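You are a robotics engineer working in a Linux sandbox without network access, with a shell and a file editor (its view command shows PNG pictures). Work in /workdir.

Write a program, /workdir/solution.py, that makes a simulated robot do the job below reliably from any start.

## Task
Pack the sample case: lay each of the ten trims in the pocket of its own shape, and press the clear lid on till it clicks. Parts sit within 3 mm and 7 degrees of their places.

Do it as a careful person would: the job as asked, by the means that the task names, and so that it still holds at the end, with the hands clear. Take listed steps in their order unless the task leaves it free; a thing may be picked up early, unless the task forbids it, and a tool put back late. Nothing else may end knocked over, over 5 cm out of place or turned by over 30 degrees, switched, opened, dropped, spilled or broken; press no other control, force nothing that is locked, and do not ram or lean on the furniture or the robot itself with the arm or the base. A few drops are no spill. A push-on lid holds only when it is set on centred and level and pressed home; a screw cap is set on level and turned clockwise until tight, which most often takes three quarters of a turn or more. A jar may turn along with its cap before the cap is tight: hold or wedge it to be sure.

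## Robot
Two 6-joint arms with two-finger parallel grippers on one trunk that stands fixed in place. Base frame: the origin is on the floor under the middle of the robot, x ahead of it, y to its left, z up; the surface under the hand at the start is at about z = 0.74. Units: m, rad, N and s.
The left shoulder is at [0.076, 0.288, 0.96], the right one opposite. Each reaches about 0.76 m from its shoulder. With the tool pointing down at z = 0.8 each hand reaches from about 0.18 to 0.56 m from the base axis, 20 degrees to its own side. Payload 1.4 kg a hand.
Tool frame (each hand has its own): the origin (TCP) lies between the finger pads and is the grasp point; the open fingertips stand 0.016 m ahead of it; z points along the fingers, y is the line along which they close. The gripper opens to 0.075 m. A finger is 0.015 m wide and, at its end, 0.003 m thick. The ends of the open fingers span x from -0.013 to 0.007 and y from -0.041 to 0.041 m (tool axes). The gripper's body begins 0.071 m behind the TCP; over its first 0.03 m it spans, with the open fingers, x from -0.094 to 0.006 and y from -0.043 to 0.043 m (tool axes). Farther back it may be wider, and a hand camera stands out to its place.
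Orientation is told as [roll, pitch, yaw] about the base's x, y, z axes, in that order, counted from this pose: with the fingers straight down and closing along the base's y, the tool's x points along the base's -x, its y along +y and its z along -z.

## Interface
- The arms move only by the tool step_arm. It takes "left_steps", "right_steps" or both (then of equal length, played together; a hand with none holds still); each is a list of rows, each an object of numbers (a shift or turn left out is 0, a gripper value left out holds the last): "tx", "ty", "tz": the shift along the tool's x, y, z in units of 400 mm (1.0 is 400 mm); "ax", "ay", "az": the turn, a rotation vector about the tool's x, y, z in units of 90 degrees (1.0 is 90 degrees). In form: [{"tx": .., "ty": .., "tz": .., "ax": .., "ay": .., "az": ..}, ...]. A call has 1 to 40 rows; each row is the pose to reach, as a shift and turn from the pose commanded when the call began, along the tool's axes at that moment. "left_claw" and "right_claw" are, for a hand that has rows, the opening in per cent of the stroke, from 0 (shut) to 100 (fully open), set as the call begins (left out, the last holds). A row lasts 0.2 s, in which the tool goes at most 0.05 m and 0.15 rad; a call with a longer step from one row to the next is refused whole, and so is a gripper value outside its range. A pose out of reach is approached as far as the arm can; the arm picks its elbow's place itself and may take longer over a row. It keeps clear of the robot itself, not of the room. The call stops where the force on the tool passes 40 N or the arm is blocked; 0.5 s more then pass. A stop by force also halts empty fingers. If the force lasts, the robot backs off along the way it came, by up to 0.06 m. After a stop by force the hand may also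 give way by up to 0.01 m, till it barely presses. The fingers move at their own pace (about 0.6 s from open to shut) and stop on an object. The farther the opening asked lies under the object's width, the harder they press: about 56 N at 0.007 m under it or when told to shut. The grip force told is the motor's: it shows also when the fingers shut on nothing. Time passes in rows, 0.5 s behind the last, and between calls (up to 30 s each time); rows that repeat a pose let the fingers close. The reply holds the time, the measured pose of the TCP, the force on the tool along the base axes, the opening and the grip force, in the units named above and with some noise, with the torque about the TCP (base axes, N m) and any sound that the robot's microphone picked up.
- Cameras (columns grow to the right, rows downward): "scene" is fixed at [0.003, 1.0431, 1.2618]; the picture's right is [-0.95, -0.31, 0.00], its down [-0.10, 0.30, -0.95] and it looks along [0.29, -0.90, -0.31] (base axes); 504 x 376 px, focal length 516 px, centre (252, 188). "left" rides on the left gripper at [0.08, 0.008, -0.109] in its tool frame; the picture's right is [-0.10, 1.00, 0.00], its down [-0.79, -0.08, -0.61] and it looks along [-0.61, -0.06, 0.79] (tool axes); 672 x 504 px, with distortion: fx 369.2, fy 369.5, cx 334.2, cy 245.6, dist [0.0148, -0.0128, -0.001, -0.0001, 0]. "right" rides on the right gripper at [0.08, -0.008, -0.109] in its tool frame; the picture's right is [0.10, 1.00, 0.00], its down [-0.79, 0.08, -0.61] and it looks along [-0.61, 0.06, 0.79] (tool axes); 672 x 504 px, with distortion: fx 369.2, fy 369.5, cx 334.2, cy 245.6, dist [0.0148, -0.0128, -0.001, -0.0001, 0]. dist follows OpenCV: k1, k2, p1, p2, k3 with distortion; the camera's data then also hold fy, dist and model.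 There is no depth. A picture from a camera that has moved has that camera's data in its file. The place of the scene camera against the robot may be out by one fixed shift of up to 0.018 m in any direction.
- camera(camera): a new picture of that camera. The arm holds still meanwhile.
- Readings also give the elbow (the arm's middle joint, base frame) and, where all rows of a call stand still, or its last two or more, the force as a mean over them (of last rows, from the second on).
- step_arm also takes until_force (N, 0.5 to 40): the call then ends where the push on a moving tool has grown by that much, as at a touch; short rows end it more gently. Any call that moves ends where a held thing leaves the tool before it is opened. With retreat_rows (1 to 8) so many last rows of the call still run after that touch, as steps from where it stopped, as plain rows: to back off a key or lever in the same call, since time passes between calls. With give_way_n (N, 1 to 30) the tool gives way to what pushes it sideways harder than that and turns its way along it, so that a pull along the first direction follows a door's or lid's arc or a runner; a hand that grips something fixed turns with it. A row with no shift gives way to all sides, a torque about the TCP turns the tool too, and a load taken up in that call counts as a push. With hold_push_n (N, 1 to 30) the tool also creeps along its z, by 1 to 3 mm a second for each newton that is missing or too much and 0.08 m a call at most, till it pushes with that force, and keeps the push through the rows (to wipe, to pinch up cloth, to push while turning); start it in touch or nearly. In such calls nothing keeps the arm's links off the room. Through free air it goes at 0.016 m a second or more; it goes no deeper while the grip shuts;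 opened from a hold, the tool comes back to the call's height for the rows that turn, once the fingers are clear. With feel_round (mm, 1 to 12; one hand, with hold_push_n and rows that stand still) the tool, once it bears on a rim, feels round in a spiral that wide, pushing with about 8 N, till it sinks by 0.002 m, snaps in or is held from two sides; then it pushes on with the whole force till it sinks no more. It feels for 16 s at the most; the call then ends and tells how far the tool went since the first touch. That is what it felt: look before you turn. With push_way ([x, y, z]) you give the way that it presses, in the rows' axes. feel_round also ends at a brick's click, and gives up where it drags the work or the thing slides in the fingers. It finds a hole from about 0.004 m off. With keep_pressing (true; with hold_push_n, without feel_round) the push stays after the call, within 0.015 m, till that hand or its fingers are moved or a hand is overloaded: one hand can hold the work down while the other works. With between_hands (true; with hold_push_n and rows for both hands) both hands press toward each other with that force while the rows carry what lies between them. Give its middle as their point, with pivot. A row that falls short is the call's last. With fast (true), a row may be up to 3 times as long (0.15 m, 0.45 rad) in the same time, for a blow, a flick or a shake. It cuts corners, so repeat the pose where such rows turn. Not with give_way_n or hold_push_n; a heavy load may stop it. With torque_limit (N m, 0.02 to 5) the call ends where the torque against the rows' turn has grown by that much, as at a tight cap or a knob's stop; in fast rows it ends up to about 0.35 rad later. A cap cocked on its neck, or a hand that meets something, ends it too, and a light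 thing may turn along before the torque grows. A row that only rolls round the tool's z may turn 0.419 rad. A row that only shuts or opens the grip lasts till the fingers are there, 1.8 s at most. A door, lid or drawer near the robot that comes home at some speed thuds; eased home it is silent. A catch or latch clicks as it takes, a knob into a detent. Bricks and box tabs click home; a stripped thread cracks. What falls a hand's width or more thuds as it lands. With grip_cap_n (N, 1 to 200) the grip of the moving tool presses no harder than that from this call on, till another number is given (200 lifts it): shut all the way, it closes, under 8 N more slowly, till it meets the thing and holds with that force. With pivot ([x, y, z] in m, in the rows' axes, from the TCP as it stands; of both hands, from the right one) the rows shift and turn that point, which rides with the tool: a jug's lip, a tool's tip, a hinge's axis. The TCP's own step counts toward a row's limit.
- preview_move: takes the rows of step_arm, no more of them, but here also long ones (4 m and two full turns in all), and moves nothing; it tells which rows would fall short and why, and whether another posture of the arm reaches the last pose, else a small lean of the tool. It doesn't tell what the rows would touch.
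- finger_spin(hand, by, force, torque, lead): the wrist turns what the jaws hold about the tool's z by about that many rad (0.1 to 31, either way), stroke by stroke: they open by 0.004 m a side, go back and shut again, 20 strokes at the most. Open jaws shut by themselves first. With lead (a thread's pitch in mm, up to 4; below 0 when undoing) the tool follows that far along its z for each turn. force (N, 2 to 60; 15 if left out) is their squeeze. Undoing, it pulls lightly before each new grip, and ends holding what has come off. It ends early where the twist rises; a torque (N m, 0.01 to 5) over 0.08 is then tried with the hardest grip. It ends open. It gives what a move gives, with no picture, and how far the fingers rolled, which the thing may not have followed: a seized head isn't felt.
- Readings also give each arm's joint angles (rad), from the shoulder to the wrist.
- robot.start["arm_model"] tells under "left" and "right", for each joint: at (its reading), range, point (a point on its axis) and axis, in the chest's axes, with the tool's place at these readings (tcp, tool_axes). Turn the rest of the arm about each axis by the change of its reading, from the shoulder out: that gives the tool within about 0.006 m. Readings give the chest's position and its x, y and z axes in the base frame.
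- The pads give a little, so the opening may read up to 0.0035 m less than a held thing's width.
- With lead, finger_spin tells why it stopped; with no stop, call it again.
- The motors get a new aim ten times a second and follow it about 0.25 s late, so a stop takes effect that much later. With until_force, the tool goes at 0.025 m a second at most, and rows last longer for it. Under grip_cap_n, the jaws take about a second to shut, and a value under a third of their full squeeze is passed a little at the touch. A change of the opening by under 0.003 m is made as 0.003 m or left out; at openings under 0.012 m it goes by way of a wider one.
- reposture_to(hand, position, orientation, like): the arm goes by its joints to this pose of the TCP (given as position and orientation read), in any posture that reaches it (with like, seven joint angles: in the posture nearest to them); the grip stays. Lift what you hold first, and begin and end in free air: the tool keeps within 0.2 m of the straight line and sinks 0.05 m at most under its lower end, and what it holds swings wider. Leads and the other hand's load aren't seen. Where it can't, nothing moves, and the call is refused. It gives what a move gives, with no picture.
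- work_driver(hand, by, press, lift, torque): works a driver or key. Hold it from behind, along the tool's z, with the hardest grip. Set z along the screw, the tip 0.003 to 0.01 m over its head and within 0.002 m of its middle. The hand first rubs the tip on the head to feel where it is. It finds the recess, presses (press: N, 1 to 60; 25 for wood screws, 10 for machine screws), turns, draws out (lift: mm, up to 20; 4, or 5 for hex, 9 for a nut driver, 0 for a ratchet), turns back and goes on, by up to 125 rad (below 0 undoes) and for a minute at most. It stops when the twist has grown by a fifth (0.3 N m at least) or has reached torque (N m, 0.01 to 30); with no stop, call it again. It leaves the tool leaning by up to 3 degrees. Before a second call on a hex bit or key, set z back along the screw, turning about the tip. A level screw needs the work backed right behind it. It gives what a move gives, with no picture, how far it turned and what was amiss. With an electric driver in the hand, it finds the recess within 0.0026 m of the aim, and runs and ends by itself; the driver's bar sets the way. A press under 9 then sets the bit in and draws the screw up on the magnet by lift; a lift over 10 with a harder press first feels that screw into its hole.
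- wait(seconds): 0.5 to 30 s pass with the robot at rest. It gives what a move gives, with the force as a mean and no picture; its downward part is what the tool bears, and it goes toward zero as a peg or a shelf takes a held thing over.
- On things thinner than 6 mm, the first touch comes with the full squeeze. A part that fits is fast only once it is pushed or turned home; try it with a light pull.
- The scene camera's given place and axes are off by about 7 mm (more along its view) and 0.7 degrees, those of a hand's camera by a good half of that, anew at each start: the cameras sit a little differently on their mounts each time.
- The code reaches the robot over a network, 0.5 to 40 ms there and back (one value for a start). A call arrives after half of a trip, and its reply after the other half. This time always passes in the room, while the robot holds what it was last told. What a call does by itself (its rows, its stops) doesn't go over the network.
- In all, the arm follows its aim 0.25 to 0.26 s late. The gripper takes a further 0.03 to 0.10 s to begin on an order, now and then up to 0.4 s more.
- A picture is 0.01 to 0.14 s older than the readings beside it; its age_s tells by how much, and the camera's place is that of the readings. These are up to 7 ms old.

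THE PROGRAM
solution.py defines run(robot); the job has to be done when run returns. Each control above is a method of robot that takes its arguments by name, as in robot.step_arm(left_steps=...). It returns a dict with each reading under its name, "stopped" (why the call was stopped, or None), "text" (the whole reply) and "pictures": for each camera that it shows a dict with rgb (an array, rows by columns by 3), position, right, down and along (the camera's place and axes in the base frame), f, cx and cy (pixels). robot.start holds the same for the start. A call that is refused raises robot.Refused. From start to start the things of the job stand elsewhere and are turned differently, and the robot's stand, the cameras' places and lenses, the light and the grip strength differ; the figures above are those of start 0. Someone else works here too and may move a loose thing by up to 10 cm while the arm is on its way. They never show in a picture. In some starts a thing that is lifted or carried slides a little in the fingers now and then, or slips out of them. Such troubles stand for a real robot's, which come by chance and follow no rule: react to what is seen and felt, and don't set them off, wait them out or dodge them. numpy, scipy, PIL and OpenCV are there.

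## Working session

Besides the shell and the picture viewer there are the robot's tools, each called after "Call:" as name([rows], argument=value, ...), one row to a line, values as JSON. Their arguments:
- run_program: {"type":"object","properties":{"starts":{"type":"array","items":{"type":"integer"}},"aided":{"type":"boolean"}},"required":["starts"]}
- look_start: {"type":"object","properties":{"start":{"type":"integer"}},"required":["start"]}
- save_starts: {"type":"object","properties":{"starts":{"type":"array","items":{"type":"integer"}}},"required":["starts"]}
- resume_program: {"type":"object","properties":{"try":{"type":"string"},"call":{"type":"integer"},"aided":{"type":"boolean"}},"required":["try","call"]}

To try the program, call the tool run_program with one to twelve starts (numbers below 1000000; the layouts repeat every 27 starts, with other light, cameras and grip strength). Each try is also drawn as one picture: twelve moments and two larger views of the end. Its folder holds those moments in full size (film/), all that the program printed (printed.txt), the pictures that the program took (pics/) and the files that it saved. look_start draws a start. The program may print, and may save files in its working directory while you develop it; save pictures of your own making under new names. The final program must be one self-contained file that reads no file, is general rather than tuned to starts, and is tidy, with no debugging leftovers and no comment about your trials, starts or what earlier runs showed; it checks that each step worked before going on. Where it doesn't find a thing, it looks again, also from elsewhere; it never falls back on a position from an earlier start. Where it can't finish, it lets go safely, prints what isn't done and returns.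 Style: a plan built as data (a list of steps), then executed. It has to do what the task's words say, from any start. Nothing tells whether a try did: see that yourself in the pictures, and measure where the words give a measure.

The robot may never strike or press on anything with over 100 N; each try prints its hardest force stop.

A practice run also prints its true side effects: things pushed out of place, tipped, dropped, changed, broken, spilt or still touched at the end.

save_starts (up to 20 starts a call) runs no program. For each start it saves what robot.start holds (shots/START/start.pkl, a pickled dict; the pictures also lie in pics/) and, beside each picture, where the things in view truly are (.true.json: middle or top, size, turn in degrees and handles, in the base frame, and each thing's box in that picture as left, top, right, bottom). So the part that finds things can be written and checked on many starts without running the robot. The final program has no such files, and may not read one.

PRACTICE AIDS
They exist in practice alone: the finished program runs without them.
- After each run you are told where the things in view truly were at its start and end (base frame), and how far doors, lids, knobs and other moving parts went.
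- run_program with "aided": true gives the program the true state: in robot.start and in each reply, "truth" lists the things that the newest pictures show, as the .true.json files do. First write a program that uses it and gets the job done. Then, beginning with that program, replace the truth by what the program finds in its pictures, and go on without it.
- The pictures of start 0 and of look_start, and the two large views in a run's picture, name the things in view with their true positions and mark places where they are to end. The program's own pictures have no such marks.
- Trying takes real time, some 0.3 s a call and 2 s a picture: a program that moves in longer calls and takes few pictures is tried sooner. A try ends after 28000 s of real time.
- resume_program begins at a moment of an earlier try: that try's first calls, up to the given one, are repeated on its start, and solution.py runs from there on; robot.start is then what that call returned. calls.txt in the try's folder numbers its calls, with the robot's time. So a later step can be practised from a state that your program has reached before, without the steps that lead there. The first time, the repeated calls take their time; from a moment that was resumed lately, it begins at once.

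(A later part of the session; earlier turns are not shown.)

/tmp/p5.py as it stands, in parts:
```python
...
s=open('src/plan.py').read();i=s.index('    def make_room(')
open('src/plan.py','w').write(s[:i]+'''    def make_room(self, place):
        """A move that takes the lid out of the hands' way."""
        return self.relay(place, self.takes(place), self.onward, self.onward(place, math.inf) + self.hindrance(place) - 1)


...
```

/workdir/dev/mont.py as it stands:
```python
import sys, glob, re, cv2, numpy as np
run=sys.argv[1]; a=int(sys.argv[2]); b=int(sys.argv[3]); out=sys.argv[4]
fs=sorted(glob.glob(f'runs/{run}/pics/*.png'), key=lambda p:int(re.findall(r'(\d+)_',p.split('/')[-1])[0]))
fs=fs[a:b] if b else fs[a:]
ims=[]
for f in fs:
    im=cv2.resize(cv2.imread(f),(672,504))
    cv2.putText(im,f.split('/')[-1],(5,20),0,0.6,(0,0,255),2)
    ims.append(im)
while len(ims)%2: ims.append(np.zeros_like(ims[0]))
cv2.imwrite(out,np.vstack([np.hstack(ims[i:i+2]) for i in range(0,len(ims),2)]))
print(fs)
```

Call:
run_program(starts=[404,405,407,410,412,416,420,424,427])

```text
start 404: the program ran to its end; ended at 877 s after 607 calls; force stops 0; side effects: none; picture: runs/048_start404/film.png
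truly, at the start (base frame, m): sample case middle [0.373, 0.017, 0.75], turned -87.0 degrees; strap buckle middle [0.441, 0.238, 0.746], turned -144.0 degrees; round ring middle [0.608, -0.192, 0.745], turned -3.0 degrees; wedge cord lock middle [0.327, -0.179, 0.746], turned -133.0 degrees; strap slider middle [0.648, 0.108, 0.745], turned 132.0 degrees; triangle ring middle [0.367, -0.241, 0.745], turned -164.0 degrees; oval cord lock middle [0.568, 0.326, 0.746], turned -110.0 degrees; strap hook middle [0.49, -0.183, 0.745], turned 45.0 degrees; half-round ring middle [0.319, 0.22, 0.745], turned 61.0 degrees; ladder lock middle [0.704, -0.254, 0.745], turned -175.0 degrees; bell cord end middle [0.584, 0.26, 0.747], turned -20.0 degrees; sample case lid middle [0.539, -0.003, 0.764], turned -90.0 degrees; small thumb nut middle [0.308, -0.565, 0.747], turned -90.0 degrees; rotor middle [0.308, -0.501, 0.747], turned -70.0 degrees; separator base middle [0.445, -0.555, 0.779], turned -90.0 degrees; floor disc middle [0.302, -0.423, 0.745], turned -90.0 degrees
truly, at the end (base frame, m): sample case middle [0.373, 0.017, 0.75], turned -87.0 degrees; strap buckle middle [0.399, 0.117, 0.762], turned -87.0 degrees; round ring middle [0.401, 0.068, 0.761], turned 22.0 degrees; wedge cord lock middle [0.403, 0.018, 0.762], turned -89.0 degrees; strap slider middle [0.405, -0.032, 0.761], turned 93.0 degrees; triangle ring middle [0.409, -0.082, 0.761], turned -88.0 degrees; oval cord lock middle [0.337, 0.115, 0.762], turned -88.0 degrees; strap hook middle [0.338, 0.065, 0.761], turned -87.0 degrees; half-round ring middle [0.341, 0.016, 0.761], turned -87.0 degrees; ladder lock middle [0.344, -0.035, 0.761], turned -87.0 degrees; bell cord end middle [0.346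, -0.085, 0.763], turned -87.0 degrees; sample case lid middle [0.373, 0.017, 0.776], turned -87.0 degrees; rotor middle [0.308, -0.501, 0.747], turned -70.0 degrees; toggle spring middle [0.33, 0.508, 0.753], turned -90.0 degrees; small thumb nut middle [0.308, -0.565, 0.747], turned -90.0 degrees; toggle spring middle [0.33, 0.544, 0.753], turned -90.0 degrees
the case is packed and closed

start 405: the program ran to its end; ended at 733 s after 542 calls; force stops 0; side effects: none; picture: runs/048_start405/film.png
truly, at the start (base frame, m): sample case middle [0.33, -0.01, 0.75], turned -90.0 degrees; strap buckle middle [0.515, 0.177, 0.746], turned 119.0 degrees; round ring middle [0.385, -0.207, 0.745], turned 162.0 degrees; wedge cord lock middle [0.29, -0.184, 0.746], turned 99.0 degrees; strap slider middle [0.602, 0.2, 0.745], turned -86.0 degrees; triangle ring middle [0.314, -0.24, 0.745], turned -133.0 degrees; oval cord lock middle [0.587, 0.124, 0.746], turned 111.0 degrees; strap hook middle [0.495, -0.252, 0.745], turned 153.0 degrees; half-round ring middle [0.634, -0.012, 0.745], turned -41.0 degrees; ladder lock middle [0.616, -0.229, 0.745], turned -61.0 degrees; bell cord end middle [0.219, 0.065, 0.747], turned -86.0 degrees; sample case lid middle [0.484, -0.016, 0.764], turned -90.0 degrees; drum hood middle [0.285, -0.337, 0.75], turned -90.0 degrees; baffle ring middle [0.38, -0.36, 0.749], turned -90.0 degrees; separator drum middle [0.471, -0.358, 0.776], turned -140.0 degrees; blue toggle button middle [0.324, 0.301, 0.759], turned -90.0 degrees
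truly, at the end (base frame, m): sample case middle [0.33, -0.01, 0.75], turned -90.0 degrees; strap buckle middle [0.36, 0.09, 0.762], turned -90.0 degrees; round ring middle [0.36, 0.04, 0.761], turned -155.0 degrees; wedge cord lock middle [0.361, -0.009, 0.762], turned -91.0 degrees; oval cord lock middle [0.298, 0.09, 0.762], turned 90.0 degrees; strap hook middle [0.299, 0.039, 0.761], turned -90.0 degrees; ladder lock middle [0.301, -0.059, 0.761], turned -90.0 degrees; bell cord end middle [0.298, -0.11, 0.763], turned -90.0 degrees; sample case lid middle [0.33, -0.01, 0.776], turned -90.0 degrees; separator base middle [0.395, -0.555, 0.779], turned -90.0 degrees; blue toggle button middle [0.324, 0.301, 0.759], turned -90.0 degrees; battery middle [0.375, -0.72, 0.765], turned -90.0 degrees; separator drum middle [0.471, -0.358, 0.776], turned -140.0 degrees; catch cup middle [0.28, -0.75, 0.758], turned -90.0 degrees; hopper middle [0.525, -0.465, 0.758], turned -90.0 degrees; battery middle [0.375, -0.778, 0.765], turned -90.0 degrees
the case is packed and closed

start 407: the program ran to its end; ended at 717 s after 527 calls; force stops 0; side effects: none; picture: runs/048_start407/film.png
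truly, at the start (base frame, m): sample case middle [0.38, 0.14, 0.75], turned -90.0 degrees; strap buckle middle [0.256, 0.159, 0.746], turned -26.0 degrees; round ring middle [0.38, -0.052, 0.745], turned -114.0 degrees; wedge cord lock middle [0.316, -0.08, 0.746], turned -179.0 degrees; strap slider middle [0.508, 0.375, 0.745], turned -8.0 degrees; triangle ring middle [0.256, 0.003, 0.745], turned -60.0 degrees; oval cord lock middle [0.383, 0.352, 0.746], turned 124.0 degrees; strap hook middle [0.664, -0.07, 0.745], turned -113.0 degrees; half-round ring middle [0.452, 0.452, 0.745], turned 115.0 degrees; ladder lock middle [0.601, -0.026, 0.745], turned -172.0 degrees; bell cord end middle [0.624, 0.346, 0.747], turned 107.0 degrees; sample case lid middle [0.557, 0.178, 0.764], turned -84.0 degrees; red toggle button middle [0.326, 0.451, 0.759], turned -90.0 degrees; drum hood middle [0.335, -0.187, 0.75], turned -90.0 degrees; blue toggle button middle [0.374, 0.451, 0.759], turned -90.0 degrees; button holder middle [0.35, 0.475, 0.745], turned -90.0 degrees
truly, at the end (base frame, m): sample case middle [0.38, 0.14, 0.75], turned -90.0 degrees; strap buckle middle [0.41, 0.239, 0.762], turned -90.0 degrees; round ring middle [0.411, 0.189, 0.761], turned -78.0 degrees; wedge cord lock middle [0.411, 0.141, 0.762], turned -90.0 degrees; strap slider middle [0.41, 0.09, 0.761], turned 90.0 degrees; triangle ring middle [0.411, 0.04, 0.761], turned -90.0 degrees; oval cord lock middle [0.35, 0.24, 0.762], turned 90.0 degrees; strap hook middle [0.347, 0.19, 0.761], turned -90.0 degrees; half-round ring middle [0.348, 0.141, 0.761], turned -90.0 degrees; ladder lock middle [0.351, 0.09, 0.761], turned -90.0 degrees; bell cord end middle [0.349, 0.039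, 0.763], turned -90.0 degrees; sample case lid middle [0.38, 0.14, 0.776], turned 90.0 degrees; green toggle button middle [0.326, 0.499, 0.759], turned -90.0 degrees; red toggle button middle [0.326, 0.451, 0.759], turned -90.0 degrees; yellow toggle button middle [0.374, 0.499, 0.759], turned -90.0 degrees; blue toggle button middle [0.374, 0.451, 0.759], turned -90.0 degrees
lay the triangle ring in its pocket: the triangle ring is not where it was
the case is packed and closed

start 410: the program ran to its end; ended at 833 s after 571 calls; force stops 0; side effects: none; picture: runs/048_start410/film.png
truly, at the start (base frame, m): sample case middle [0.302, 0.05, 0.75], turned -90.0 degrees; strap buckle middle [0.347, 0.263, 0.746], turned 177.0 degrees; round ring middle [0.197, -0.194, 0.745], turned -162.0 degrees; wedge cord lock middle [0.257, -0.143, 0.746], turned 31.0 degrees; strap slider middle [0.504, 0.271, 0.745], turned -33.0 degrees; triangle ring middle [0.396, -0.165, 0.745], turned 15.0 degrees; oval cord lock middle [0.423, 0.293, 0.746], turned 107.0 degrees; strap hook middle [0.62, -0.241, 0.745], turned -139.0 degrees; half-round ring middle [0.411, 0.192, 0.745], turned 93.0 degrees; ladder lock middle [0.543, -0.105, 0.745], turned -129.0 degrees; bell cord end middle [0.64, 0.27, 0.747], turned 144.0 degrees; sample case lid middle [0.595, 0.043, 0.764], turned -160.0 degrees; blue toggle button middle [0.324, 0.351, 0.759], turned -90.0 degrees; red toggle button middle [0.276, 0.351, 0.759], turned -90.0 degrees; button holder middle [0.3, 0.375, 0.745], turned -90.0 degrees; yellow toggle button middle [0.324, 0.399, 0.759], turned -90.0 degrees
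truly, at the end (base frame, m): sample case middle [0.303, 0.05, 0.75], turned -90.0 degrees; strap buckle middle [0.333, 0.149, 0.762], turned -91.0 degrees; round ring middle [0.332, 0.1, 0.761], turned 4.0 degrees; wedge cord lock middle [0.333, 0.051, 0.762], turned -90.0 degrees; strap slider middle [0.333, 0.001, 0.761], turned -90.0 degrees; triangle ring middle [0.334, -0.049, 0.761], turned -90.0 degrees; oval cord lock middle [0.27, 0.15, 0.762], turned 90.0 degrees; strap hook middle [0.27, 0.101, 0.761], turned -90.0 degrees; half-round ring middle [0.27, 0.05, 0.761], turned -90.0 degrees; ladder lock middle [0.272, 0.0, 0.761], turned -90.0 degrees; bell cord end middle [0.271, -0.049, 0.763], turned -90.0 degrees; sample case lid middle [0.303, 0.05, 0.776], turned 91.0 degrees; small thumb nut middle [0.258, -0.515, 0.747], turned -90.0 degrees; rotor middle [0.258, -0.451, 0.747], turned -70.0 degrees; separator base middle [0.395, -0.505, 0.779], turned -90.0 degrees; red toggle button middle [0.276, 0.351, 0.759], turned -90.0 degrees
the case is packed and closed

start 412: the program ran to its end; ended at 999 s after 703 calls; force stops 0; side effects: none; picture: runs/048_start412/film.png
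truly, at the start (base frame, m): sample case middle [0.406, -0.023, 0.75], turned -84.0 degrees; strap buckle middle [0.575, 0.179, 0.746], turned 69.0 degrees; round ring middle [0.7, -0.26, 0.745], turned -73.0 degrees; wedge cord lock middle [0.54, -0.247, 0.746], turned 63.0 degrees; strap slider middle [0.659, -0.192, 0.745], turned 86.0 degrees; triangle ring middle [0.359, -0.202, 0.745], turned -79.0 degrees; oval cord lock middle [0.591, 0.267, 0.746], turned 93.0 degrees; strap hook middle [0.551, -0.095, 0.745], turned 80.0 degrees; half-round ring middle [0.557, 0.043, 0.745], turned 2.0 degrees; ladder lock middle [0.437, -0.216, 0.745], turned -11.0 degrees; bell cord end middle [0.407, 0.217, 0.747], turned -33.0 degrees; sample case lid middle [0.749, 0.087, 0.764], turned -96.0 degrees; toggle spring middle [0.38, 0.436, 0.753], turned -90.0 degrees; toggle spring middle [0.38, 0.472, 0.753], turned -90.0 degrees; toggle spring middle [0.38, 0.508, 0.753], turned -90.0 degrees; green toggle button middle [0.376, 0.349, 0.759], turned -90.0 degrees
truly, at the end (base frame, m): sample case middle [0.406, -0.023, 0.75], turned -84.0 degrees; strap buckle middle [0.426, 0.079, 0.762], turned -84.0 degrees; round ring middle [0.431, 0.029, 0.761], turned -60.0 degrees; wedge cord lock middle [0.437, -0.02, 0.762], turned -84.0 degrees; strap slider middle [0.441, -0.07, 0.761], turned 96.0 degrees; triangle ring middle [0.449, -0.118, 0.761], turned -84.0 degrees; oval cord lock middle [0.364, 0.074, 0.762], turned 96.0 degrees; strap hook middle [0.369, 0.023, 0.761], turned -84.0 degrees; half-round ring middle [0.376, -0.026, 0.761], turned -83.0 degrees; ladder lock middle [0.381, -0.077, 0.761], turned -84.0 degrees; bell cord end middle [0.386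, -0.128, 0.763], turned -84.0 degrees; sample case lid middle [0.406, -0.023, 0.776], turned -84.0 degrees; rotor middle [0.358, -0.501, 0.747], turned -70.0 degrees; small thumb nut middle [0.358, -0.565, 0.747], turned -90.0 degrees; floor disc middle [0.352, -0.423, 0.745], turned -90.0 degrees; green toggle button middle [0.376, 0.349, 0.759], turned -90.0 degrees
lay the oval cord lock in its pocket: the oval cord lock is not as it should be in the hand
lay the strap slider in its pocket: the strap slider cannot be seated as it is held
the case is packed and closed

start 416: the program ran to its end; ended at 1284 s after 843 calls; force stops 0; side effects: none; picture: runs/048_start416/film.png
truly, at the start (base frame, m): sample case middle [0.419, -0.008, 0.75], turned -89.0 degrees; strap buckle middle [0.554, 0.209, 0.746], turned 141.0 degrees; round ring middle [0.547, -0.255, 0.745], turned -117.0 degrees; wedge cord lock middle [0.42, -0.185, 0.746], turned -156.0 degrees; strap slider middle [0.709, 0.067, 0.745], turned 95.0 degrees; triangle ring middle [0.358, -0.2, 0.745], turned -74.0 degrees; oval cord lock middle [0.512, 0.327, 0.746], turned 109.0 degrees; strap hook middle [0.61, -0.21, 0.745], turned 152.0 degrees; half-round ring middle [0.346, 0.21, 0.745], turned -86.0 degrees; ladder lock middle [0.732, -0.222, 0.745], turned -24.0 degrees; bell cord end middle [0.754, 0.084, 0.747], turned 64.0 degrees; sample case lid middle [0.588, -0.014, 0.764], turned -87.0 degrees; floor disc middle [0.352, -0.423, 0.745], turned -90.0 degrees; rotor middle [0.358, -0.501, 0.747], turned -70.0 degrees; small thumb nut middle [0.358, -0.565, 0.747], turned -90.0 degrees; red toggle button middle [0.376, 0.301, 0.759], turned -90.0 degrees
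truly, at the end (base frame, m): sample case middle [0.419, -0.008, 0.75], turned -89.0 degrees; strap buckle middle [0.448, 0.091, 0.762], turned -89.0 degrees; round ring middle [0.449, 0.043, 0.761], turned 71.0 degrees; wedge cord lock middle [0.45, -0.007, 0.762], turned -89.0 degrees; strap slider middle [0.451, -0.057, 0.761], turned 91.0 degrees; triangle ring middle [0.453, -0.109, 0.761], turned -89.0 degrees; oval cord lock middle [0.387, 0.093, 0.762], turned 91.0 degrees; strap hook middle [0.386, 0.041, 0.761], turned -90.0 degrees; half-round ring middle [0.388, -0.007, 0.761], turned -89.0 degrees; ladder lock middle [0.389, -0.06, 0.761], turned -90.0 degrees; bell cord end middle [0.388, -0.108, 0.763], turned -88.0 degrees; sample case lid middle [0.419, -0.008, 0.776], turned -89.0 degrees; rotor middle [0.358, -0.501, 0.747], turned -70.0 degrees; small thumb nut middle [0.358, -0.565, 0.747], turned -90.0 degrees; floor disc middle [0.352, -0.423, 0.745], turned -90.0 degrees; green toggle button middle [0.376, 0.349, 0.759], turned -90.0 degrees
lay the oval cord lock in its pocket: the oval cord lock is not where it was
lay the bell cord end in its pocket: the bell cord end cannot be reached yet
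press the lid on: not every trim is in its pocket
the case is packed and closed

start 420: the program ran to its end; ended at 1228 s after 826 calls; force stops 0; side effects: none; picture: runs/048_start420/film.png
truly, at the start (base frame, m): sample case middle [0.398, 0.124, 0.75], turned -95.0 degrees; strap buckle middle [0.401, 0.341, 0.746], turned 8.0 degrees; round ring middle [0.279, 0.256, 0.745], turned 9.0 degrees; wedge cord lock middle [0.548, -0.092, 0.746], turned -177.0 degrees; strap slider middle [0.593, 0.356, 0.745], turned 33.0 degrees; triangle ring middle [0.312, -0.061, 0.745], turned -132.0 degrees; oval cord lock middle [0.486, 0.316, 0.746], turned 60.0 degrees; strap hook middle [0.71, -0.048, 0.745], turned 163.0 degrees; half-round ring middle [0.479, 0.468, 0.745], turned 161.0 degrees; ladder lock middle [0.404, -0.061, 0.745], turned -79.0 degrees; bell cord end middle [0.716, 0.39, 0.747], turned -85.0 degrees; sample case lid middle [0.682, 0.13, 0.764], turned 14.0 degrees; drum hood middle [0.335, -0.187, 0.75], turned -90.0 degrees; red toggle button middle [0.326, 0.451, 0.759], turned -90.0 degrees; blue toggle button middle [0.374, 0.451, 0.759], turned -90.0 degrees; baffle ring middle [0.43, -0.21, 0.749], turned -90.0 degrees
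truly, at the end (base frame, m): sample case middle [0.398, 0.124, 0.75], turned -95.0 degrees; strap buckle middle [0.437, 0.22, 0.762], turned -95.0 degrees; round ring middle [0.432, 0.171, 0.761], turned 18.0 degrees; wedge cord lock middle [0.429, 0.12, 0.762], turned -96.0 degrees; strap slider middle [0.423, 0.072, 0.761], turned -95.0 degrees; triangle ring middle [0.421, 0.022, 0.761], turned -95.0 degrees; oval cord lock middle [0.376, 0.226, 0.762], turned 85.0 degrees; strap hook middle [0.372, 0.177, 0.761], turned -95.0 degrees; half-round ring middle [0.366, 0.128, 0.761], turned -95.0 degrees; ladder lock middle [0.362, 0.078, 0.761], turned -95.0 degrees; bell cord end middle [0.357, 0.027, 0.763], turned -94.0 degrees; sample case lid middle [0.398, 0.124, 0.776], turned -95.0 degrees; green toggle button middle [0.326, 0.499, 0.759], turned -90.0 degrees; red toggle button middle [0.326, 0.451, 0.759], turned -90.0 degrees; yellow toggle button middle [0.374, 0.499, 0.759], turned -90.0 degrees; blue toggle button middle [0.374, 0.451, 0.759], turned -90.0 degrees
lay the bell cord end in its pocket: the lid is not where it was
lay the strap hook in its pocket: the lid is not where it was
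the case is packed and closed

start 424: the program ran to its end; ended at 849 s after 599 calls; force stops 0; side effects: none; picture: runs/048_start424/film.png
truly, at the start (base frame, m): sample case middle [0.33, 0.04, 0.75], turned -90.0 degrees; strap buckle middle [0.272, 0.226, 0.746], turned 112.0 degrees; round ring middle [0.416, -0.138, 0.745], turned 85.0 degrees; wedge cord lock middle [0.216, -0.053, 0.746], turned 91.0 degrees; strap slider middle [0.638, -0.002, 0.745], turned -161.0 degrees; triangle ring middle [0.285, -0.179, 0.745], turned 11.0 degrees; oval cord lock middle [0.448, 0.232, 0.746], turned 138.0 degrees; strap hook middle [0.587, -0.153, 0.745], turned -82.0 degrees; half-round ring middle [0.343, 0.267, 0.745], turned 61.0 degrees; ladder lock middle [0.531, -0.212, 0.745], turned -72.0 degrees; bell cord end middle [0.227, 0.292, 0.747], turned 174.0 degrees; sample case lid middle [0.522, 0.06, 0.764], turned -90.0 degrees; drum hood middle [0.285, -0.287, 0.75], turned -90.0 degrees; baffle ring middle [0.38, -0.31, 0.749], turned -90.0 degrees; red toggle button middle [0.276, 0.351, 0.759], turned -90.0 degrees; blue toggle button middle [0.324, 0.351, 0.759], turned -90.0 degrees
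truly, at the end (base frame, m): sample case middle [0.33, 0.04, 0.75], turned -90.0 degrees; strap buckle middle [0.36, 0.14, 0.762], turned -89.0 degrees; round ring middle [0.36, 0.089, 0.761], turned 137.0 degrees; wedge cord lock middle [0.361, 0.039, 0.762], turned -91.0 degrees; strap slider middle [0.36, -0.011, 0.761], turned -90.0 degrees; triangle ring middle [0.361, -0.059, 0.761], turned -90.0 degrees; oval cord lock middle [0.298, 0.141, 0.762], turned 90.0 degrees; strap hook middle [0.298, 0.091, 0.761], turned -90.0 degrees; half-round ring middle [0.298, 0.041, 0.761], turned -90.0 degrees; ladder lock middle [0.299, -0.011, 0.761], turned -90.0 degrees; bell cord end middle [0.298, -0.06, 0.763], turned -90.0 degrees; sample case lid middle [0.33, 0.04, 0.776], turned -90.0 degrees; small thumb nut middle [0.258, -0.515, 0.747], turned -90.0 degrees; rotor middle [0.258, -0.451, 0.747], turned -70.0 degrees; separator base middle [0.395, -0.505, 0.779], turned -90.0 degrees; green toggle button middle [0.276, 0.399, 0.759], turned -90.0 degrees
press the lid on: a pose is out of reach
the case is packed and closed

start 427: the program ran to its end; ended at 1064 s after 679 calls; force stops 0; side effects: none; picture: runs/048_start427/film.png
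truly, at the start (base frame, m): sample case middle [0.36, -0.02, 0.75], turned -97.0 degrees; strap buckle middle [0.436, 0.168, 0.746], turned -53.0 degrees; round ring middle [0.717, -0.095, 0.745], turned 140.0 degrees; wedge cord lock middle [0.711, -0.176, 0.746], turned -121.0 degrees; strap slider middle [0.7, 0.082, 0.745], turned 75.0 degrees; triangle ring middle [0.377, -0.205, 0.745], turned 164.0 degrees; oval cord lock middle [0.515, 0.276, 0.746], turned 171.0 degrees; strap hook middle [0.311, -0.302, 0.745], turned -132.0 degrees; half-round ring middle [0.538, 0.135, 0.745], turned -27.0 degrees; ladder lock middle [0.665, -0.326, 0.745], turned 74.0 degrees; bell cord end middle [0.283, 0.161, 0.747], turned 126.0 degrees; sample case lid middle [0.536, -0.121, 0.764], turned -91.0 degrees; drum hood middle [0.335, -0.387, 0.75], turned -90.0 degrees; red toggle button middle [0.326, 0.251, 0.759], turned -90.0 degrees; blue toggle button middle [0.374, 0.251, 0.759], turned -90.0 degrees; baffle ring middle [0.43, -0.41, 0.749], turned -90.0 degrees
truly, at the end (base frame, m): sample case middle [0.36, -0.02, 0.75], turned -97.0 degrees; strap buckle middle [0.403, 0.076, 0.762], turned -97.0 degrees; round ring middle [0.396, 0.027, 0.761], turned -79.0 degrees; wedge cord lock middle [0.391, -0.023, 0.762], turned -97.0 degrees; strap slider middle [0.384, -0.074, 0.761], turned -97.0 degrees; triangle ring middle [0.379, -0.124, 0.761], turned -98.0 degrees; oval cord lock middle [0.341, 0.084, 0.762], turned -98.0 degrees; strap hook middle [0.335, 0.034, 0.761], turned -97.0 degrees; half-round ring middle [0.329, -0.017, 0.761], turned -97.0 degrees; ladder lock middle [0.323, -0.065, 0.761], turned -98.0 degrees; bell cord end middle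 [0.316, -0.115, 0.763], turned -97.0 degrees; sample case lid middle [0.36, -0.02, 0.776], turned 83.0 degrees; floor disc middle [0.302, -0.473, 0.745], turned -90.0 degrees; rotor middle [0.308, -0.551, 0.747], turned -70.0 degrees; drum hood middle [0.335, -0.387, 0.75], turned -90.0 degrees; spring holder middle [0.33, 0.44, 0.744], turned -90.0 degrees
lay the triangle ring in its pocket: the triangle ring is not where it was
the case is packed and closed
```

```bash
cd /workdir && python dev/mont.py 048_start405 -15 -9 out/m405.png && python - <<'EOF'
import numpy as np, math, sys, glob, re, cv2
sys.dont_write_bytecode=True
sys.path.insert(0,'.')
import solution as S
D={
404:"373 17 -87|399 117 -87|401 68 22|403 18 -89|405 -32 93|409 -82 -88|337 115 -88|338 65 -87|341 16 -87|344 -35 -87|346 -85 -87",
405:"330 -10 -90|360 90 -90|360 40 -155|361 -9 -91|nan nan nan|nan nan nan|298 90 90|299 39 -90|nan nan nan|301 -59 -90|298 -110 -90",
407:"380 140 -90|410 239 -90|411 189 -78|411 141 -90|410 90 90|411 40 -90|350 240 90|347 190 -90|348 141 -90|351 90 -90|349 39 -90",
410:"303 50 -90|333 149 -91|332 100 4|333 51 -90|333 1 -90|334 -49 -90|270 150 90|270 101 -90|270 50 -90|272 0 -90|271 -49 -90",
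412:"406 -23 -84|426 79 -84|431 29 -60|437 -20 -84|441 -70 96|449 -118 -84|364 74 96|369 23 -84|376 -26 -83|381 -77 -84|386 -128 -84",
416:"419 -8 -89|448 91 -89|449 43 71|450 -7 -89|451 -57 91|453 -109 -89|387 93 91|386 41 -90|388 -7 -89|389 -60 -90|388 -108 -88",
420:"398 124 -95|437 220 -95|432 171 18|429 120 -96|423 72 -95|421 22 -95|376 226 85|372 177 -95|366 128 -95|362 78 -95|357 27 -94",
424:"330 40 -90|360 140 -89|360 89 137|361 39 -91|360 -11 -90|361 -59 -90|298 141 90|298 91 -90|298 41 -90|299 -11 -90|298 -60 -90",
427:"360 -20 -97|403 76 -97|396 27 -79|391 -23 -97|384 -74 -97|379 -124 -98|341 84 -98|335 34 -97|329 -17 -97|323 -65 -98|316 -115 -97"}
P=np.array([np.array(s.pocket)+(s.outline.min(0)+s.outline.max(0))/2 for s in S.TRIM_SHAPES])
ims=[]
for k,v in D.items():
    r=np.array([[float(x) for x in t.split()] for t in v.split('|')])
    a=math.radians(r[0,2]); R=np.array([[math.cos(a),-math.sin(a)],[math.sin(a),math.cos(a)]])
    e=np.linalg.norm((r[1:,:2]-r[0,:2])@R-P,axis=1)
    per=np.array([360,1,360,180,360,180,360,360,360,360])
    ang=(r[1:,2]-r[0,2]+per/2)%per-per/2
    print(k,'max mm',np.nanmax(e).round(1),'max deg',np.nanmax(abs(ang)))
    fs=sorted(glob.glob(f'runs/048_start{k}/pics/*.png'), key=lambda p:int(re.findall(r'(\d+)_',p.split('/')[-1])[0]))
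    im=cv2.resize(cv2.imread(fs[-1]),(560,420)); cv2.putText(im,str(k),(5,410),0,0.8,(0,255,255),2); ims.append(im)
cv2.imwrite('out/m048.png',np.vstack([np.hstack(ims[i:i+3]) for i in range(0,9,3)]))
EOF
cmp solution.py out/final_046.py && cmp solution.py runs/048_start427/solution.py && echo "file unchanged"; grep -n "open(\|truth\|imwrite\|pickle" solution.py
for d in runs/04[678]_start*; do grep -v "packed and closed" $d/printed.txt | sed "s|^|${d#runs/}: |" | cut -c1-150; done
```

```text
['runs/048_start405/pics/506_right.png', 'runs/048_start405/pics/518_right.png', 'runs/048_start405/pics/521_right.png', 'runs/048_start405/pics/524_right.png', 'runs/048_start405/pics/529_right.png', 'runs/048_start405/pics/534_right.png']
404 max mm 1.9 max deg 2.0
405 max mm 1.4 max deg 1.0
407 max mm 1.6 max deg 0.0
410 max mm 2.0 max deg 1.0
412 max mm 2.3 max deg 1.0
416 max mm 1.8 max deg 1.0
420 max mm 2.1 max deg 1.0
424 max mm 1.9 max deg 1.0
427 max mm 1.5 max deg 1.0
file unchanged
046_start382: press the lid on: a pose is out of reach
046_start386: lay the half-round ring in its pocket: the way is out of reach
046_start386: lay the strap hook in its pocket: the strap hook was not gripped
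046_start386: lay the strap hook in its pocket: the strap hook was not gripped
046_start388: lay the strap hook in its pocket: stopped in row 13 (right hand): the held thing left the tool; the commanded pose is now the measured o
046_start388: lay the ladder lock in its pocket: the ladder lock is not where it was
046_start391: lay the triangle ring in its pocket: the triangle ring is not where it was
047_start392: lay the strap hook in its pocket: the strap hook does not go into its seat
047_start395: lay the strap buckle in its pocket: the strap buckle is not where it was
047_start395: lay the ladder lock in its pocket: stopped in row 15 (right hand): the held thing left the tool; the commanded pose is now the measured 
047_start396: lay the triangle ring in its pocket: the triangle ring is not where it was
047_start396: lay the round ring in its pocket: the round ring is not where it was
047_start398: lay the triangle ring in its pocket: stopped in row 17 (right hand): the held thing left the tool; the commanded pose is now the measure
047_start402: lay the strap buckle in its pocket: the strap buckle cannot be seated as it is held
047_start403: lay the strap hook in its pocket: the strap hook was not gripped
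048_start407: lay the triangle ring in its pocket: the triangle ring is not where it was
048_start412: lay the oval cord lock in its pocket: the oval cord lock is not as it should be in the hand
048_start412: lay the strap slider in its pocket: the strap slider cannot be seated as it is held
048_start416: lay the oval cord lock in its pocket: the oval cord lock is not where it was
048_start416: lay the bell cord end in its pocket: the bell cord end cannot be reached yet
048_start416: press the lid on: not every trim is in its pocket
048_start420: lay the bell cord end in its pocket: the lid is not where it was
048_start420: lay the strap hook in its pocket: the lid is not where it was
048_start424: press the lid on: a pose is out of reach
048_start427: lay the triangle ring in its pocket: the triangle ring is not where it was
```

View /workdir/out/m405.png

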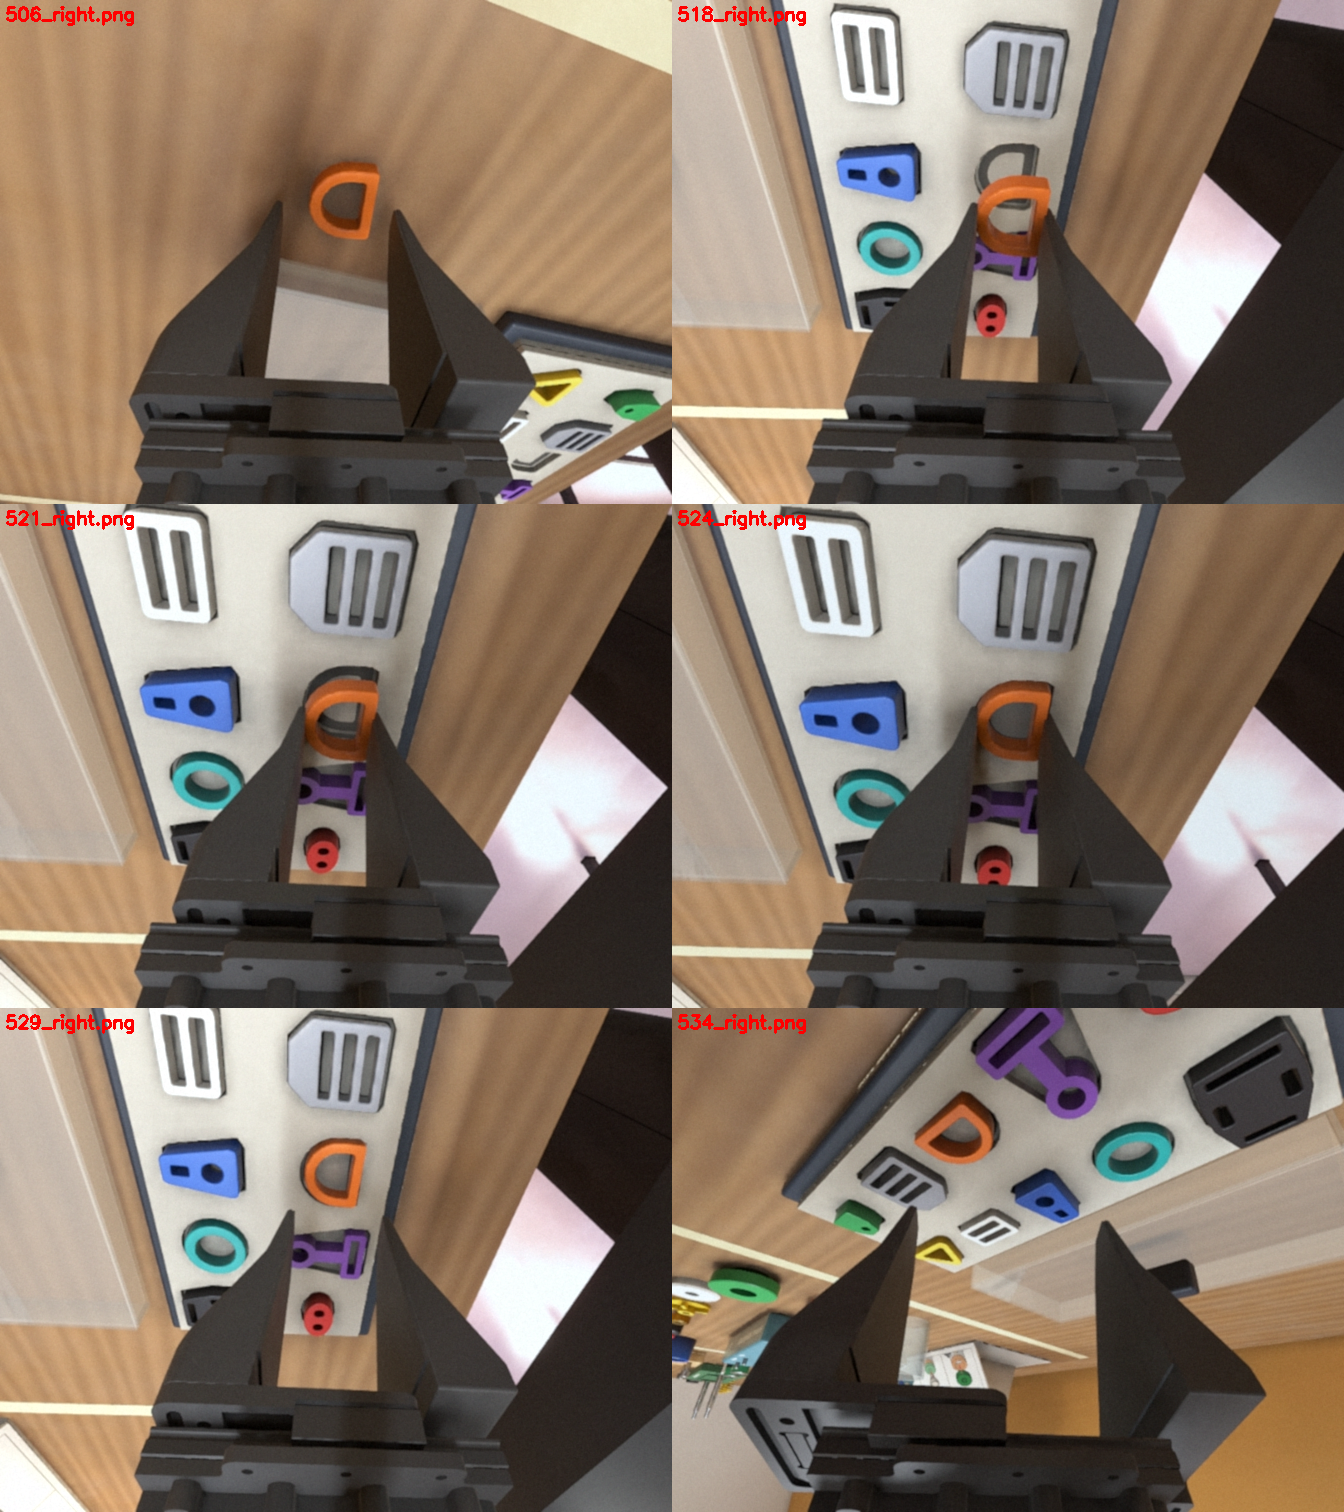

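View /workdir/out/m048.png

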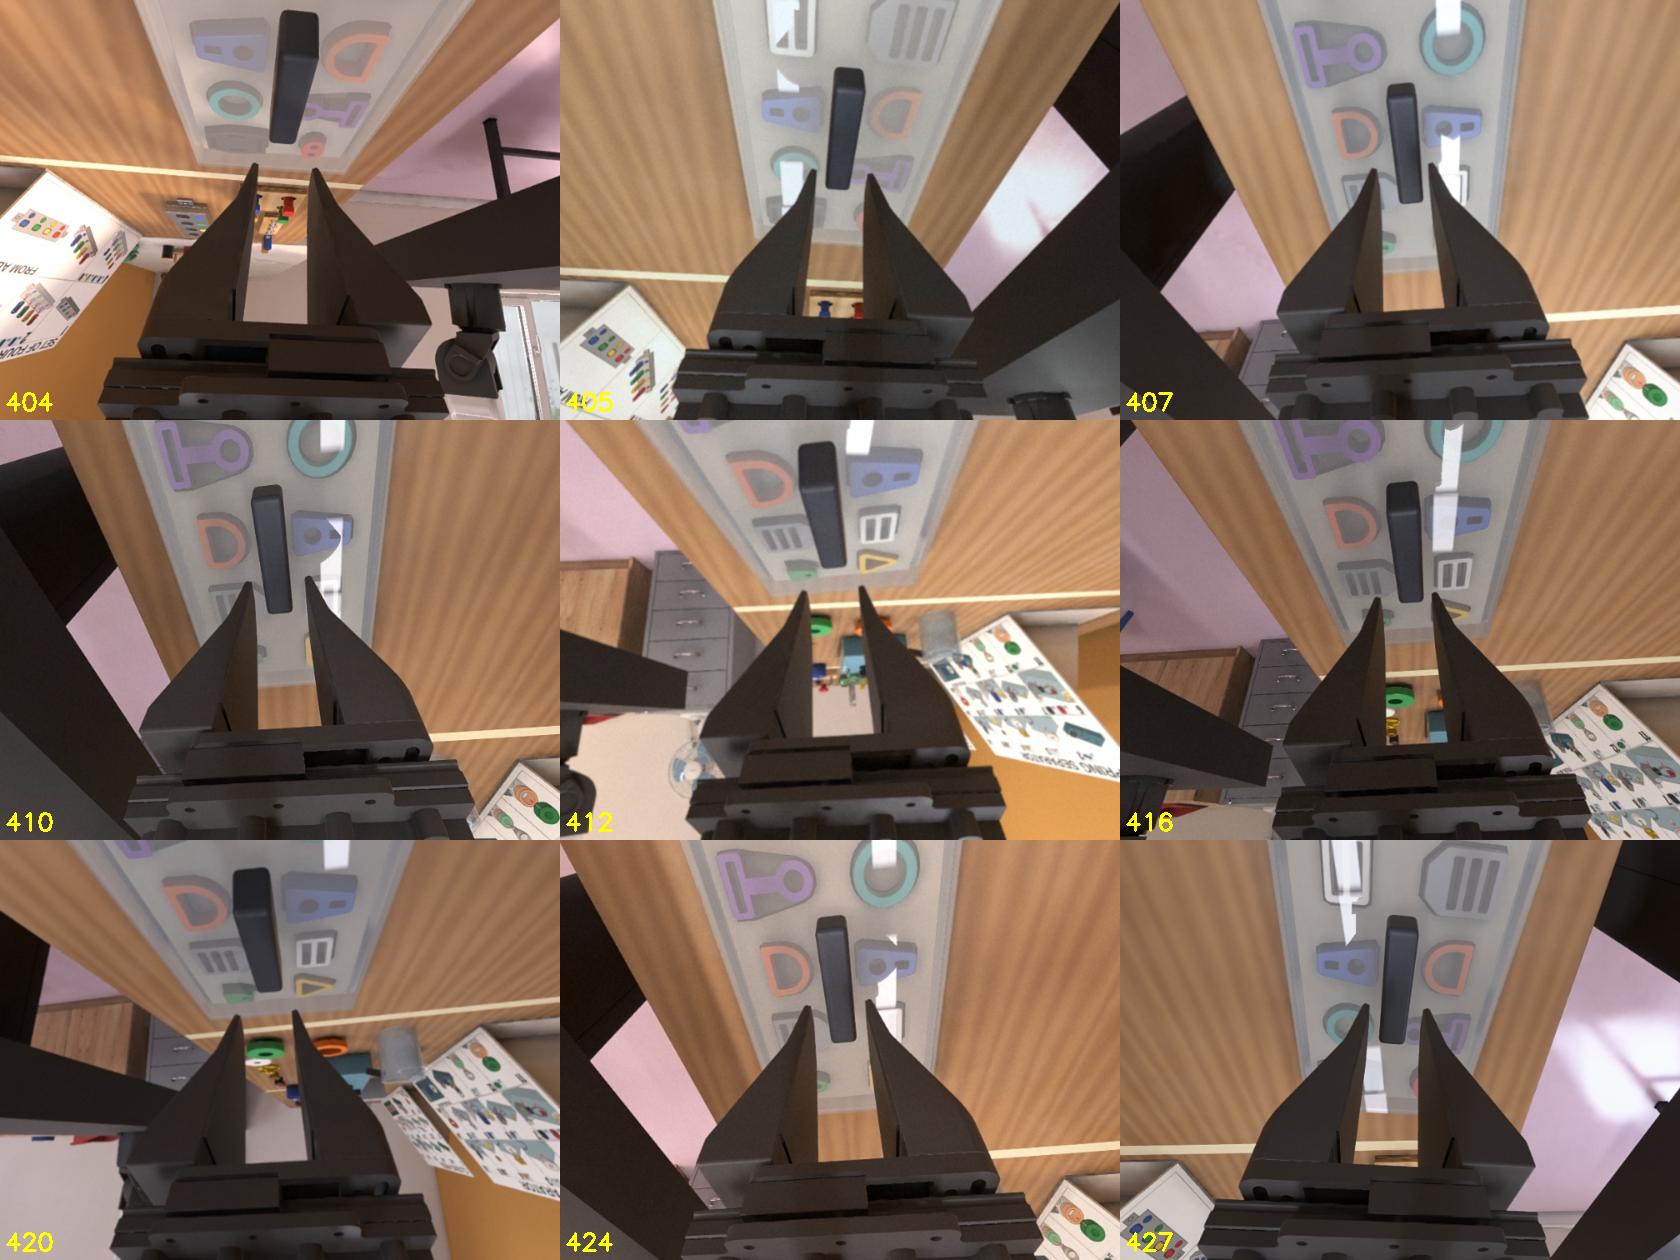

